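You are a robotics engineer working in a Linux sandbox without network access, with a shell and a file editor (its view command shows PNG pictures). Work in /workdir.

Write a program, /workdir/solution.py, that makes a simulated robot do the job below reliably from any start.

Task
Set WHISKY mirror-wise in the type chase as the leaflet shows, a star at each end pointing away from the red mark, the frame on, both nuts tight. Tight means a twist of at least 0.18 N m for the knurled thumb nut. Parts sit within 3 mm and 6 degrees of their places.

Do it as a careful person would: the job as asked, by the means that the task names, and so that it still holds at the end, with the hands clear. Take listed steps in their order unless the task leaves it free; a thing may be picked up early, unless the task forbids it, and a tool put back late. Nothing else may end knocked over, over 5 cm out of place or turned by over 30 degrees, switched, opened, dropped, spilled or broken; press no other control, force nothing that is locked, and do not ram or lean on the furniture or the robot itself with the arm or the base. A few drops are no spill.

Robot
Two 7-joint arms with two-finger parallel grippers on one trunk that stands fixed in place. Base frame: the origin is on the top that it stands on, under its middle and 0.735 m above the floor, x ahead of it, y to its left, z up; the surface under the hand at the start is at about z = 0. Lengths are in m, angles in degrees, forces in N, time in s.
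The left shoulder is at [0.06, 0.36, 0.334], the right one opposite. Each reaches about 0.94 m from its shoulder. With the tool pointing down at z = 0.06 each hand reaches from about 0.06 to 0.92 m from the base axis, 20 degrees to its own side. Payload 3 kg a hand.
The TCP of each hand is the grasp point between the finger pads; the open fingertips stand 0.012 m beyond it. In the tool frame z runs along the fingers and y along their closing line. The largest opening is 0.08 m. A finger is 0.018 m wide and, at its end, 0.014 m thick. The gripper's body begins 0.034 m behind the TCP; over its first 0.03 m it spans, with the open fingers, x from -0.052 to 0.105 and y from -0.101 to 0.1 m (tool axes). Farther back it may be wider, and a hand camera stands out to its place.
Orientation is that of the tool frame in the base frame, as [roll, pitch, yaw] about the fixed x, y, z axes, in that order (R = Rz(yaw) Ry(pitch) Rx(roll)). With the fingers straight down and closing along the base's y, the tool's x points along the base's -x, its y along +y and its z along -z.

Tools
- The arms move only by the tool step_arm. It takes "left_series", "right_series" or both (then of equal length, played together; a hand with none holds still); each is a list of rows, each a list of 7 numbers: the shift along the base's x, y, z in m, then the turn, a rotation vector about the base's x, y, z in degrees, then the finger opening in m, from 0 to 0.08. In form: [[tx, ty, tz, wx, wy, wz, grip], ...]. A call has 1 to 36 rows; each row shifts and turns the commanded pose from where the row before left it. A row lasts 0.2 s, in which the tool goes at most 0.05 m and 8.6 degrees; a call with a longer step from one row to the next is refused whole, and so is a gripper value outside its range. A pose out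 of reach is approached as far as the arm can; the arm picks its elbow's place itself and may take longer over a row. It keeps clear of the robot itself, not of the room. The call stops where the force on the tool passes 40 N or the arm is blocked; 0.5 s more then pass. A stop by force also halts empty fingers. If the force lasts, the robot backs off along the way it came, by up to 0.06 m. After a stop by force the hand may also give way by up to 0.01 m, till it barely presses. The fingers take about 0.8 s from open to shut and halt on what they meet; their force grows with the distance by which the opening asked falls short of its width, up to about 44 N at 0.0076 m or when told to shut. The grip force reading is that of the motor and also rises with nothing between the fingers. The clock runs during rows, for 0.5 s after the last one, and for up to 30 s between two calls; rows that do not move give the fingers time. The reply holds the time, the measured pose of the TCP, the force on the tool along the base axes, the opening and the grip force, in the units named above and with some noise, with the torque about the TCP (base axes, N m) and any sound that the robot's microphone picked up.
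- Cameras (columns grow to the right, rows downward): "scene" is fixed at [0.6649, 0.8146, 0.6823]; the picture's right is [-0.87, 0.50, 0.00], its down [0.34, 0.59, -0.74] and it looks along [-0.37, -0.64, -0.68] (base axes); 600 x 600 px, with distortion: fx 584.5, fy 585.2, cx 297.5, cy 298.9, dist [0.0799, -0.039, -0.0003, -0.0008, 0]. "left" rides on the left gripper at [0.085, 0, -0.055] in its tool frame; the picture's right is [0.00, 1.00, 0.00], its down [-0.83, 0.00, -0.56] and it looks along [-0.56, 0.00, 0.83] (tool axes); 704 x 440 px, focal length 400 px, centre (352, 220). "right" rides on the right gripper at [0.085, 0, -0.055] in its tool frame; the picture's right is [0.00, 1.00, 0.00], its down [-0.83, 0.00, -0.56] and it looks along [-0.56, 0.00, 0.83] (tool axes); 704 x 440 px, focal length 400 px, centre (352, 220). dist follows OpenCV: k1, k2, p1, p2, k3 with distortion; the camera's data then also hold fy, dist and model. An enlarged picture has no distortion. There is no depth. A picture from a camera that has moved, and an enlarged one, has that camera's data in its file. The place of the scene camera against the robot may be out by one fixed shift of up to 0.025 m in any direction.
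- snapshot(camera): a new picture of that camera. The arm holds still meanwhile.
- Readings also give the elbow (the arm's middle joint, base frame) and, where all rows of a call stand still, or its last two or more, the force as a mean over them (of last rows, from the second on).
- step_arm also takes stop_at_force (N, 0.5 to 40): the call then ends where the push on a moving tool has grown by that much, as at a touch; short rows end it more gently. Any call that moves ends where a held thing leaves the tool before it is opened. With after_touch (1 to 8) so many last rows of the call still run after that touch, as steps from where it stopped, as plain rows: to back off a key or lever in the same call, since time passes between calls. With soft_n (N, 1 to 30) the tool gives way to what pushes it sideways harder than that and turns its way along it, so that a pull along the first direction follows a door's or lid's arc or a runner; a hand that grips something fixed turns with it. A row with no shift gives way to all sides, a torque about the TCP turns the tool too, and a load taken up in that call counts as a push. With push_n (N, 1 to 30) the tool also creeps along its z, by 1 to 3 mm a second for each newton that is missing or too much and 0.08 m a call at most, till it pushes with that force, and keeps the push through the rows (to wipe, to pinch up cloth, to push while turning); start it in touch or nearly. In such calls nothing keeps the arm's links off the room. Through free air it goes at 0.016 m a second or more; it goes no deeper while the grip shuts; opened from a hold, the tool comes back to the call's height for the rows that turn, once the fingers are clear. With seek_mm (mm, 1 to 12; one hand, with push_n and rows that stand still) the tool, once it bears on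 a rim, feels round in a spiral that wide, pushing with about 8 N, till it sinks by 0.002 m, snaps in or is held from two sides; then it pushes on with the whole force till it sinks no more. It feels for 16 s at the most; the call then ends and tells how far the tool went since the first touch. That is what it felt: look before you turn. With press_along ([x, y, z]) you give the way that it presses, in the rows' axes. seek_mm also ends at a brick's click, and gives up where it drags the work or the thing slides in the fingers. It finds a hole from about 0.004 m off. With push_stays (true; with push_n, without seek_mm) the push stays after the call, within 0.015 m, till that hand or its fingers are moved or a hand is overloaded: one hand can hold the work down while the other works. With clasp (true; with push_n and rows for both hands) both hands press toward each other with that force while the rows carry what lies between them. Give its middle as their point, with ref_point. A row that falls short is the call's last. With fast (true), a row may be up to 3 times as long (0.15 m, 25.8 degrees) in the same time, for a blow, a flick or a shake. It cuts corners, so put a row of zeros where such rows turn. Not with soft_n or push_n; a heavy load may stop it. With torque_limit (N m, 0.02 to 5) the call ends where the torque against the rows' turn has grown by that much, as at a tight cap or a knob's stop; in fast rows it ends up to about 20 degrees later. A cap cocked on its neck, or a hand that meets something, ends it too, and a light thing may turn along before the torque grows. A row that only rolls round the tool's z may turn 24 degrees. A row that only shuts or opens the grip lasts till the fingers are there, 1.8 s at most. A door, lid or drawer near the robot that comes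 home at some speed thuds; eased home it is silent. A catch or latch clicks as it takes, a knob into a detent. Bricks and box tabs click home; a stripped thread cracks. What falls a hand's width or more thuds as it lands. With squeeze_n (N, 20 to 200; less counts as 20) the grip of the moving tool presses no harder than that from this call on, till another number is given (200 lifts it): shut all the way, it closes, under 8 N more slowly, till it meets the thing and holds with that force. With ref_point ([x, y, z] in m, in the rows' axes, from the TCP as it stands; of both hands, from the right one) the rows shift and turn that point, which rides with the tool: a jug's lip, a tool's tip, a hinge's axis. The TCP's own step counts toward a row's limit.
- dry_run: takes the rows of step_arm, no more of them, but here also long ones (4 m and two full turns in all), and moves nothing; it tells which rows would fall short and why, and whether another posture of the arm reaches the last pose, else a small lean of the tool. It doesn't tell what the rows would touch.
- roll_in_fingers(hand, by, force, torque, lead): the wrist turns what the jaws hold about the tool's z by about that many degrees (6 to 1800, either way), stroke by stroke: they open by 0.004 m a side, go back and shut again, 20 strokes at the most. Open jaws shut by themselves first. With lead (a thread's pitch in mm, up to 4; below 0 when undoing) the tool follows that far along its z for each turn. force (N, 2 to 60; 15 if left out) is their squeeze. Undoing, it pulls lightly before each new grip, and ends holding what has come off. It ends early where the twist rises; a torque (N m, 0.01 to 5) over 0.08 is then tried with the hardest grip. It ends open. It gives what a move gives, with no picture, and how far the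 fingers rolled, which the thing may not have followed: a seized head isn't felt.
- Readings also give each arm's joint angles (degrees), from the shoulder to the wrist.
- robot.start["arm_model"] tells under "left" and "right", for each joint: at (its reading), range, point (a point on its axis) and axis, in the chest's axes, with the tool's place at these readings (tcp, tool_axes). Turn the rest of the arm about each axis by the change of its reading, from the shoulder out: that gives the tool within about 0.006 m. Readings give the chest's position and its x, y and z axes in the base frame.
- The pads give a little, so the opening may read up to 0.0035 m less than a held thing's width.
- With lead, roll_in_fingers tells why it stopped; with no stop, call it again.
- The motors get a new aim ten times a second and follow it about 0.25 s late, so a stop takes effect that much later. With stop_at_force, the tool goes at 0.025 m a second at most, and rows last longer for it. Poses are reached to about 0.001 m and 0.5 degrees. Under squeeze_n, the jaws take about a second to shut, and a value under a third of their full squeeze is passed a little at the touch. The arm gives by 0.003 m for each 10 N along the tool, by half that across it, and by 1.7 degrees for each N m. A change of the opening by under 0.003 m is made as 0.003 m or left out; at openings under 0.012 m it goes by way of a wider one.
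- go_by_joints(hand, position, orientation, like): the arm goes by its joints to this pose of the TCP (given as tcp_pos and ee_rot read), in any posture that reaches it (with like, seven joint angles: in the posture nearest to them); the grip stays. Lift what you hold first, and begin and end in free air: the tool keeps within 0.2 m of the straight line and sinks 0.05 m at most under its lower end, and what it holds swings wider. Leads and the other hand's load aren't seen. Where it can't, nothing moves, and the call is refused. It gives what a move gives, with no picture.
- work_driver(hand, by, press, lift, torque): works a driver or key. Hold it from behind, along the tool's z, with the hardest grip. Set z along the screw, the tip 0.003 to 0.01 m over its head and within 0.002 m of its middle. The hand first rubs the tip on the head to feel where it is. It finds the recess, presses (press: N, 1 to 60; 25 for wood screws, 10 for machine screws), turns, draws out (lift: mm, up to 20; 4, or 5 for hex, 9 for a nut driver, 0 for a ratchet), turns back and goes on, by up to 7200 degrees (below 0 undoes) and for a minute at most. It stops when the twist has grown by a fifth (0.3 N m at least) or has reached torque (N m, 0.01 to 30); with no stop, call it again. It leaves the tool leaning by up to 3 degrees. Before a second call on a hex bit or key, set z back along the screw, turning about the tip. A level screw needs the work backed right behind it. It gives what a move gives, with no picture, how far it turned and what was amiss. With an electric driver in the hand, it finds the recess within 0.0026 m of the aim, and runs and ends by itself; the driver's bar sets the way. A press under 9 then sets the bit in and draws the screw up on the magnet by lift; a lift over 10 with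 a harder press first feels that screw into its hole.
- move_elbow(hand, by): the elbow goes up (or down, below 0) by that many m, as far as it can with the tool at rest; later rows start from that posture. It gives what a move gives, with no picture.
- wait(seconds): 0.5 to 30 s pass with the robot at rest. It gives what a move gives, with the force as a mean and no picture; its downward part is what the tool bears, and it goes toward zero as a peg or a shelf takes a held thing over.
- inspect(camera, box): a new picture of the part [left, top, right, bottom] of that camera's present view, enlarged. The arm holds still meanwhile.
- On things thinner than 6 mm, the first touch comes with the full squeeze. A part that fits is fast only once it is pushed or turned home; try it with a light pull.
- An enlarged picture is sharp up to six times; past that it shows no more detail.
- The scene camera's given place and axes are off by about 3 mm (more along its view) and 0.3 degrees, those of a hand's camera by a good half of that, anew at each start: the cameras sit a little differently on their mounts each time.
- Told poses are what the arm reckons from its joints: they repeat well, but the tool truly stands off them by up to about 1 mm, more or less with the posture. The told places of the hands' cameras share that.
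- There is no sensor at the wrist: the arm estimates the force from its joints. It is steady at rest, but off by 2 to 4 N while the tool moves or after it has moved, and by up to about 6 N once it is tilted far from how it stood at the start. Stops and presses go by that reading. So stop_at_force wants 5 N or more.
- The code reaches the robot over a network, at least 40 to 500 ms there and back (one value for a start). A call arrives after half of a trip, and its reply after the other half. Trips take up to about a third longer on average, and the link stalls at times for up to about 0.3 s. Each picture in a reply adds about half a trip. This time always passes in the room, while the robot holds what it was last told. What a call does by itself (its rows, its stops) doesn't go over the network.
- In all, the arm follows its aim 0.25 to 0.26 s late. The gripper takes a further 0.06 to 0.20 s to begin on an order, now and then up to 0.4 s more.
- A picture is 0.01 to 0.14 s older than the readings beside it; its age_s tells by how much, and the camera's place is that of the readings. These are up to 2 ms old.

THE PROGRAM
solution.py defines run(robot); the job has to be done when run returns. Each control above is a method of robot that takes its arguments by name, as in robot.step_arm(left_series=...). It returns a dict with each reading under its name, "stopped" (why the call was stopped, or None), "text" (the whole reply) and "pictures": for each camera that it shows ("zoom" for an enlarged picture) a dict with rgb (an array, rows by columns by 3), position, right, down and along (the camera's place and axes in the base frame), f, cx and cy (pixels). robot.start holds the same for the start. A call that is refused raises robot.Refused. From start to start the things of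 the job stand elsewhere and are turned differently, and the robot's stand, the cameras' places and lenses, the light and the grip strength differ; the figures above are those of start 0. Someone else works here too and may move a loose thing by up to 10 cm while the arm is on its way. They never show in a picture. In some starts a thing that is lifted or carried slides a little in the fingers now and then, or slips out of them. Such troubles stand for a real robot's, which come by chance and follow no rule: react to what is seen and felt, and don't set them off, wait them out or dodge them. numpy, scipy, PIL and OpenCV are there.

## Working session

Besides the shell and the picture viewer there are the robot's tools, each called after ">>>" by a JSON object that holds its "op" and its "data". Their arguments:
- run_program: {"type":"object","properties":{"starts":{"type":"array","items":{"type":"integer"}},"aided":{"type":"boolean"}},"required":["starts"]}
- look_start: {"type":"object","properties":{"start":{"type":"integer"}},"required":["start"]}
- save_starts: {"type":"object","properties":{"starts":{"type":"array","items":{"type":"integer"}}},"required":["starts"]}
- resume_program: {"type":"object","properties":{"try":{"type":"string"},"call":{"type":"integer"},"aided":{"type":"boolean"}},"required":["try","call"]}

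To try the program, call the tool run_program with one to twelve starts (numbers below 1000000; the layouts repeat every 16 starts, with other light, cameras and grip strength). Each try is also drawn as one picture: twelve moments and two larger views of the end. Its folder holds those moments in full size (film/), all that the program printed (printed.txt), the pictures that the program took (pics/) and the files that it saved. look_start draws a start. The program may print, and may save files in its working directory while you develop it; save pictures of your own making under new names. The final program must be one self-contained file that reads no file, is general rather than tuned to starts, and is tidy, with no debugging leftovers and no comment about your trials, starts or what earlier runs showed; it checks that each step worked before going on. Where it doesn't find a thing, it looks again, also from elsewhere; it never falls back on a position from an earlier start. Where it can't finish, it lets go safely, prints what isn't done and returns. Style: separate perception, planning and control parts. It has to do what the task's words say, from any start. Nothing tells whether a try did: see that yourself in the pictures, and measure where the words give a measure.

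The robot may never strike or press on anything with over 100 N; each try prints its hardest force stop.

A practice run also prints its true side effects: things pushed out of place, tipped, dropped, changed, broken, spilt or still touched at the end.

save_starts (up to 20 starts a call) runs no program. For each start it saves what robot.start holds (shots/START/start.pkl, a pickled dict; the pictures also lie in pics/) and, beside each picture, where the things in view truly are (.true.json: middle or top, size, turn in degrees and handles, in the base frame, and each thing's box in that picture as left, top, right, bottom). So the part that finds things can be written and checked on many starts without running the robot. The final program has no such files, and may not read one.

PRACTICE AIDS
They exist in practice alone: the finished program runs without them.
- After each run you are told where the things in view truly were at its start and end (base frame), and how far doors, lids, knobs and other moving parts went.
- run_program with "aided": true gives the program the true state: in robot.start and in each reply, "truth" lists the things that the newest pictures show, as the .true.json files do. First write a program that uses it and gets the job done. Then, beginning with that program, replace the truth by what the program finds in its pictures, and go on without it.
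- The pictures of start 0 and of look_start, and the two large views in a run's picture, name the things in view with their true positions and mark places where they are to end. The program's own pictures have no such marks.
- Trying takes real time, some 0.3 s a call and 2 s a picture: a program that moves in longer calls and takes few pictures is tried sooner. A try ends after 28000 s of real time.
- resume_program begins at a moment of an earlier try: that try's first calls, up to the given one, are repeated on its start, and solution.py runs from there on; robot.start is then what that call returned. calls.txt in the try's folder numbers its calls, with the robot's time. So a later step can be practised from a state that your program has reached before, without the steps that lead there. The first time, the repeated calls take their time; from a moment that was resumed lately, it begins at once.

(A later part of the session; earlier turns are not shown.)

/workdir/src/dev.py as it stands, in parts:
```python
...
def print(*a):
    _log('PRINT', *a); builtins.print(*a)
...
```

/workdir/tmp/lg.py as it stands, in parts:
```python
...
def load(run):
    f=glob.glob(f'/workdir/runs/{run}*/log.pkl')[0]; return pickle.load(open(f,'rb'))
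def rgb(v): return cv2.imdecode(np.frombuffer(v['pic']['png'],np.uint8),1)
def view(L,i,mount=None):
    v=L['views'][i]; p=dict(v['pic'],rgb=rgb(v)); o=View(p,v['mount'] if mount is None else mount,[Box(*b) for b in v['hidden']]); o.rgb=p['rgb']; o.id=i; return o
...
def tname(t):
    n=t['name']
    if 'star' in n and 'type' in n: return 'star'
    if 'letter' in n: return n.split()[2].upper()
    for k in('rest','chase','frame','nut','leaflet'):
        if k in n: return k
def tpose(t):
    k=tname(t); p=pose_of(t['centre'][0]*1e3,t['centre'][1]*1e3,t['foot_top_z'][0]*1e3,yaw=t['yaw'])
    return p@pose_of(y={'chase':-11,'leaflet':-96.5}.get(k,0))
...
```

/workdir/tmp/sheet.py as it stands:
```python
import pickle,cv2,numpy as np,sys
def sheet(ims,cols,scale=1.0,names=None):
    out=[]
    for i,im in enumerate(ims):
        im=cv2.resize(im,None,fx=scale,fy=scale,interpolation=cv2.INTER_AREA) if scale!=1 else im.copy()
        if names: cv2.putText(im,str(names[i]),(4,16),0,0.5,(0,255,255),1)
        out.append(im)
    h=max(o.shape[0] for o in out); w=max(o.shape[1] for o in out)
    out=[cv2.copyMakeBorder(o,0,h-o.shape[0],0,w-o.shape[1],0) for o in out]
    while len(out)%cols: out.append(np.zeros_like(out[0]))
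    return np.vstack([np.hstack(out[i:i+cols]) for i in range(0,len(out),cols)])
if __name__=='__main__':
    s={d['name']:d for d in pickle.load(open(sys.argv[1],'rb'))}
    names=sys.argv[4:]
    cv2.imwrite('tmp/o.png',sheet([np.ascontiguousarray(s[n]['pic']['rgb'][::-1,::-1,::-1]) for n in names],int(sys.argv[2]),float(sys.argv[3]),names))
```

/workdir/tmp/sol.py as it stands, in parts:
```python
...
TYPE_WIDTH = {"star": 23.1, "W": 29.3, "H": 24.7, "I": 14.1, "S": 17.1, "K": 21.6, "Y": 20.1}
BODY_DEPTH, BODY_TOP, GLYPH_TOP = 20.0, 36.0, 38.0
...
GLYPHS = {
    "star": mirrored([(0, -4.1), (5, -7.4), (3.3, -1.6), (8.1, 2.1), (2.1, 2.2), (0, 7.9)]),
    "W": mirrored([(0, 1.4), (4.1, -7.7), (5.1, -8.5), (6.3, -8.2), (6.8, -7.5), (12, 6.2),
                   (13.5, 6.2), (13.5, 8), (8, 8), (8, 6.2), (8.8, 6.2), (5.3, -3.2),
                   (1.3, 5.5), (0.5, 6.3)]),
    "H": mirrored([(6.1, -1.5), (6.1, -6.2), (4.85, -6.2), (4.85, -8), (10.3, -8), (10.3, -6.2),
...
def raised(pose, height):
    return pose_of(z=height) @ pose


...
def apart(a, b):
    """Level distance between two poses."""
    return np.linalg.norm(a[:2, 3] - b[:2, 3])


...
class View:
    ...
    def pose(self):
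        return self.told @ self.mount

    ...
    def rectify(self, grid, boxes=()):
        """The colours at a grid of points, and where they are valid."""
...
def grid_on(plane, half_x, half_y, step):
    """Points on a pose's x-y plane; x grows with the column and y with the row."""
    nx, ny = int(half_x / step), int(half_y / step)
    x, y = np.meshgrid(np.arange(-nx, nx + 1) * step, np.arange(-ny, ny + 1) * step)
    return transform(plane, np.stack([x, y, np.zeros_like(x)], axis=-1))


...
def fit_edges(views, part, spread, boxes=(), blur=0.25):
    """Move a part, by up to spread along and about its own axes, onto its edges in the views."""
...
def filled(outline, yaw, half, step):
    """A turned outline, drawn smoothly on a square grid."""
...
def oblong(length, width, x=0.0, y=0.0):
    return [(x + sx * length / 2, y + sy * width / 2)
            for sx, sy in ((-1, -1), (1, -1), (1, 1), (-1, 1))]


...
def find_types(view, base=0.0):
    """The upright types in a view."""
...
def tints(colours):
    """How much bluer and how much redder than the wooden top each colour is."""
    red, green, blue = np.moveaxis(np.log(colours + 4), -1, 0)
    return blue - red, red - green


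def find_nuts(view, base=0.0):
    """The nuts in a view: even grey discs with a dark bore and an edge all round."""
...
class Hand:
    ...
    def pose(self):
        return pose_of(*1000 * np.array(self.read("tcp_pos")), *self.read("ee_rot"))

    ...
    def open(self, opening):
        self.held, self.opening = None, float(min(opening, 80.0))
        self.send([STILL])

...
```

```bash
cd /workdir/tmp && cat > sv.py <<'EOF'
from lg import *
import time
def loadS(s):
    return pickle.load(open(glob.glob(f'/workdir/runs/01[56]_start{s}/log.pkl')[0],'rb'))
def truth_of(L):
    T={}
    for v in L['views']:
        for t in v['truth']:
            if tname(t): T[(tname(t),tuple(t['centre']))]=t
    return list(T.values())
def near(p,T):
    c=[t for t in T if tname(t)==p.kind]
    return min([apart(tpose(t),p.pose) for t in c],default=999)
EOF
python3 -c "
from sv import *
L=loadS(29)
cv2.imwrite('o.png',rgb(L['views'][0])[::-1,::-1,::-1])
for s in range(16,32):
    L=loadS(s); print(s,sorted(tname(t) for t in truth_of(L)), [rgb(v).mean((0,1)).round() for v in L['views'][1:2]])
"
```

```text
16 ['H', 'I', 'K', 'S', 'W', 'Y', 'chase', 'frame', 'leaflet', 'nut', 'nut', 'rest', 'star', 'star'] [array([114.,  84.,  56.])]
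17 ['H', 'I', 'K', 'S', 'W', 'Y', 'chase', 'frame', 'leaflet', 'nut', 'nut', 'rest', 'star', 'star'] [array([156., 124.,  92.])]
18 ['H', 'I', 'K', 'S', 'W', 'Y', 'chase', 'frame', 'leaflet', 'nut', 'nut', 'rest', 'star', 'star'] [array([128.,  95.,  68.])]
19 ['H', 'I', 'K', 'S', 'W', 'Y', 'chase', 'frame', 'leaflet', 'nut', 'nut', 'rest', 'star', 'star'] [array([109.,  80.,  55.])]
20 ['H', 'I', 'K', 'S', 'W', 'Y', 'chase', 'frame', 'leaflet', 'nut', 'nut', 'rest', 'star', 'star'] [array([112.,  86.,  62.])]
21 ['H', 'I', 'S', 'W', 'Y', 'chase', 'frame', 'leaflet', 'nut', 'nut', 'rest', 'star', 'star'] [array([105.,  87.,  64.])]
22 ['H', 'I', 'K', 'S', 'W', 'Y', 'chase', 'frame', 'leaflet', 'nut', 'nut', 'rest', 'star', 'star'] [array([128.,  90.,  62.])]
23 ['H', 'I', 'K', 'S', 'W', 'Y', 'chase', 'frame', 'leaflet', 'nut', 'nut', 'rest', 'star', 'star'] [array([118.,  88.,  60.])]
24 ['H', 'I', 'K', 'S', 'W', 'Y', 'chase', 'frame', 'leaflet', 'nut', 'nut', 'rest', 'star'] [array([105.,  81.,  57.])]
25 ['H', 'I', 'K', 'S', 'W', 'Y', 'chase', 'frame', 'leaflet', 'nut', 'nut', 'rest', 'star', 'star'] [array([112.,  88.,  66.])]
26 ['H', 'I', 'K', 'S', 'W', 'Y', 'chase', 'frame', 'leaflet', 'nut', 'nut', 'rest', 'star', 'star'] [array([103.,  81.,  59.])]
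27 ['H', 'I', 'K', 'S', 'W', 'Y', 'chase', 'frame', 'leaflet', 'nut', 'nut', 'rest', 'star', 'star'] [array([110.,  90.,  68.])]
28 ['H', 'K', 'S', 'W', 'Y', 'chase', 'frame', 'leaflet', 'nut', 'nut', 'rest', 'star'] [array([108.,  82.,  54.])]
29 ['H', 'I', 'K', 'S', 'W', 'Y', 'chase', 'frame', 'leaflet', 'nut', 'nut', 'rest', 'star', 'star'] [array([124.,  96.,  70.])]
30 ['H', 'I', 'K', 'S', 'W', 'Y', 'chase', 'frame', 'leaflet', 'nut', 'nut', 'rest', 'star', 'star'] [array([101.,  78.,  57.])]
31 ['H', 'I', 'K', 'S', 'W', 'chase', 'frame', 'leaflet', 'nut', 'nut', 'rest', 'star', 'star'] [array([137., 100.,  70.])]
```

View /workdir/tmp/o.png

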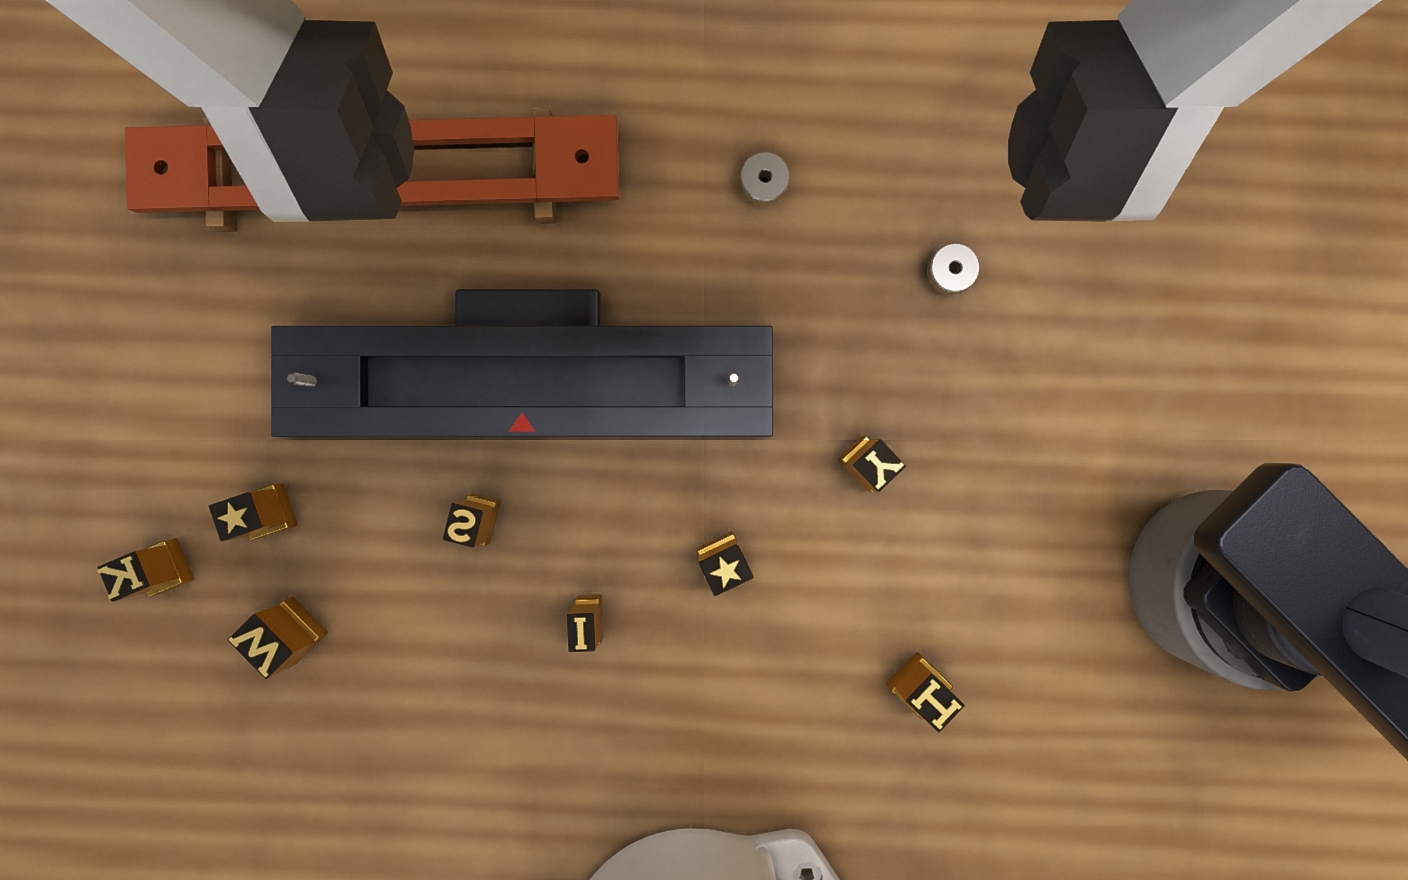

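```bash
cd /workdir/tmp && cat > sv1.py <<'EOF'
from sv import *
from multiprocessing import Pool
def feats_type(v,p):
    grid=grid_on(raised(p.pose,GLYPH_TOP-0.7),17,17,1.0); c,_=v.rectify(grid)
    g=filled(GLYPHS[p.kind],0,17,1.0); top=filled(oblong(TYPE_WIDTH[p.kind]-3,BODY_DEPTH-3),0,17,1.0)
    blk=(cv2.dilate(g,np.ones((3,3)))<0.05)&(top>0.9); gl=g>0.7
    b=np.median(c[blk],0); w=np.median(c[gl],0)
    f=fit_edges([v],p,(1.5,1.5,0,0,0,5),blur=0.35)
    return np.r_[np.log((w.mean()+4)/(b.mean()+4)),tints(b)[0],tints(w)[0],f.support[:2]]
def feats_nut(v,p):
    grid=grid_on(raised(p.pose,13),17,17,1.0); c,_=v.rectify(grid)
    r=np.hypot(*np.meshgrid(*[np.arange(-17,18)]*2))
    face=c[(r>5)&(r<10.5)]; bore=c[r<2]; lv=np.log(face.mean(1)+8)
    return np.r_[tints(np.median(face,0)),lv.std(),np.median(lv)-np.log(bore.mean()+8),np.exp(np.median(lv))]
def one(s):
    L=loadS(s); T=truth_of(L); out=[]
    V=[view(L,i) for i in range(4)]
    for i,v in enumerate(V[:3]):
        for p in find_types(v): out.append((s,i,p.kind,p.score,near(p,T),p.pose[:2,3],feats_type(v,p)))
        for p in find_nuts(v): out.append((s,i,p.kind,p.score,near(p,T),p.pose[:2,3],feats_nut(v,p)))
    return out
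if __name__=='__main__':
    t=time.time(); R=sum(Pool(2).map(one,range(16,32)),[]); pickle.dump(R,open('sv1.pkl','wb')); print(time.time()-t)
    for nut in(0,1):
        tr=[r for r in R if (r[2]=='nut')==nut and r[4]<5]; fa=[r for r in R if (r[2]=='nut')==nut and r[4]>=5]
        F=np.array([np.r_[r[3],r[4],r[6]] for r in tr]); print(len(tr),len(fa)); print(np.percentile(F,[0,2,10,50,90,100],axis=0))
        for r in sorted(fa,key=lambda r:-r[3])[:22]: print(r[0],r[1],r[2],round(r[3],2),round(r[4]),r[5].round(),r[6])
EOF
OMP_NUM_THREADS=1 python3 sv1.py
```

```text
50.18080449104309
320 105
[[ 0.8   0.14  1.23 -0.49 -0.86  0.45  0.46]
 [ 0.86  0.36  1.43 -0.43 -0.81  0.54  0.57]
 [ 0.89  0.78  1.49 -0.39 -0.77  0.6   0.65]
 [ 0.92  2.47  1.58 -0.26 -0.66  0.71  0.78]
 [ 0.95  4.02  1.67 -0.15 -0.54  0.8   0.87]
 [ 0.97  4.95  1.72 -0.06 -0.29  0.94  0.95]]
25 1 S 0.96 5 [257. 317.] [ 1.62 -0.27 -0.58  0.74  0.86]
28 1 I 0.96 999 [361. 371.] [ 1.62 -0.33 -0.75  0.81  0.71]
31 1 Y 0.95 999 [248. 241.] [ 1.52 -0.38 -0.55  0.76  0.79]
28 2 I 0.95 999 [360. 370.] [ 1.67 -0.34 -0.75  0.77  0.83]
31 0 Y 0.94 999 [248. 240.] [ 1.55 -0.36 -0.62  0.8   0.79]
25 2 star 0.94 6 [308. 473.] [ 1.61 -0.18 -0.47  0.55  0.71]
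28 2 star 0.93 204 [350. 477.] [ 1.64 -0.31 -0.76  0.72  0.71]
25 2 S 0.92 7 [259. 318.] [ 1.56 -0.3  -0.6   0.57  0.66]
25 2 I 0.92 5 [316. 395.] [ 1.53 -0.29 -0.5   0.61  0.73]
24 0 star 0.92 168 [211. 396.] [ 1.42 -0.26 -0.74  0.71  0.72]
25 1 H 0.92 6 [228.  53.] [ 1.54 -0.25 -0.44  0.57  0.55]
28 1 star 0.92 205 [351. 479.] [ 1.56 -0.32 -0.74  0.74  0.78]
24 1 star 0.91 169 [212. 397.] [ 1.6  -0.24 -0.7   0.66  0.7 ]
25 1 Y 0.91 7 [166. 226.] [ 1.48 -0.2  -0.55  0.59  0.74]
24 2 star 0.91 170 [212. 398.] [ 1.65 -0.28 -0.63  0.61  0.71]
25 2 W 0.91 7 [288. 275.] [ 1.59 -0.24 -0.55  0.6   0.59]
25 1 star 0.9 7 [131. 190.] [ 1.5  -0.24 -0.59  0.6   0.66]
31 2 Y 0.9 999 [248. 242.] [ 1.52 -0.38 -0.75  0.6   0.68]
18 2 I 0.9 203 [306. 156.] [ 0.94 -0.03 -0.06  0.2   0.26]
27 2 I 0.9 237 [303. 132.] [1.02 0.13 0.09 0.16 0.23]
18 0 I 0.89 5 [339. 361.] [ 1.54 -0.27 -0.63  0.67  0.79]
28 0 I 0.89 999 [362. 372.] [ 1.6  -0.39 -0.68  0.66  0.86]
64 2
[[  0.41   0.22  -0.34  -0.02   0.     1.05  80.87]
 [  0.41   0.45  -0.33  -0.01   0.01   1.05  87.46]
 [  0.43   0.84  -0.29   0.     0.01   1.22  98.84]
 [  0.51   2.39  -0.16   0.07   0.03   1.47 141.03]
 [  0.59   4.02  -0.02   0.14   0.05   1.76 242.11]
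 [  0.64   4.58   0.01   0.18   0.13   2.25 262.78]]
25 2 nut 0.58 7 [363.  67.] [ -0.07   0.04   0.03   1.49 144.27]
16 0 nut 0.45 66 [250. 214.] [-0.87  0.32  0.48  0.69 93.59]
```

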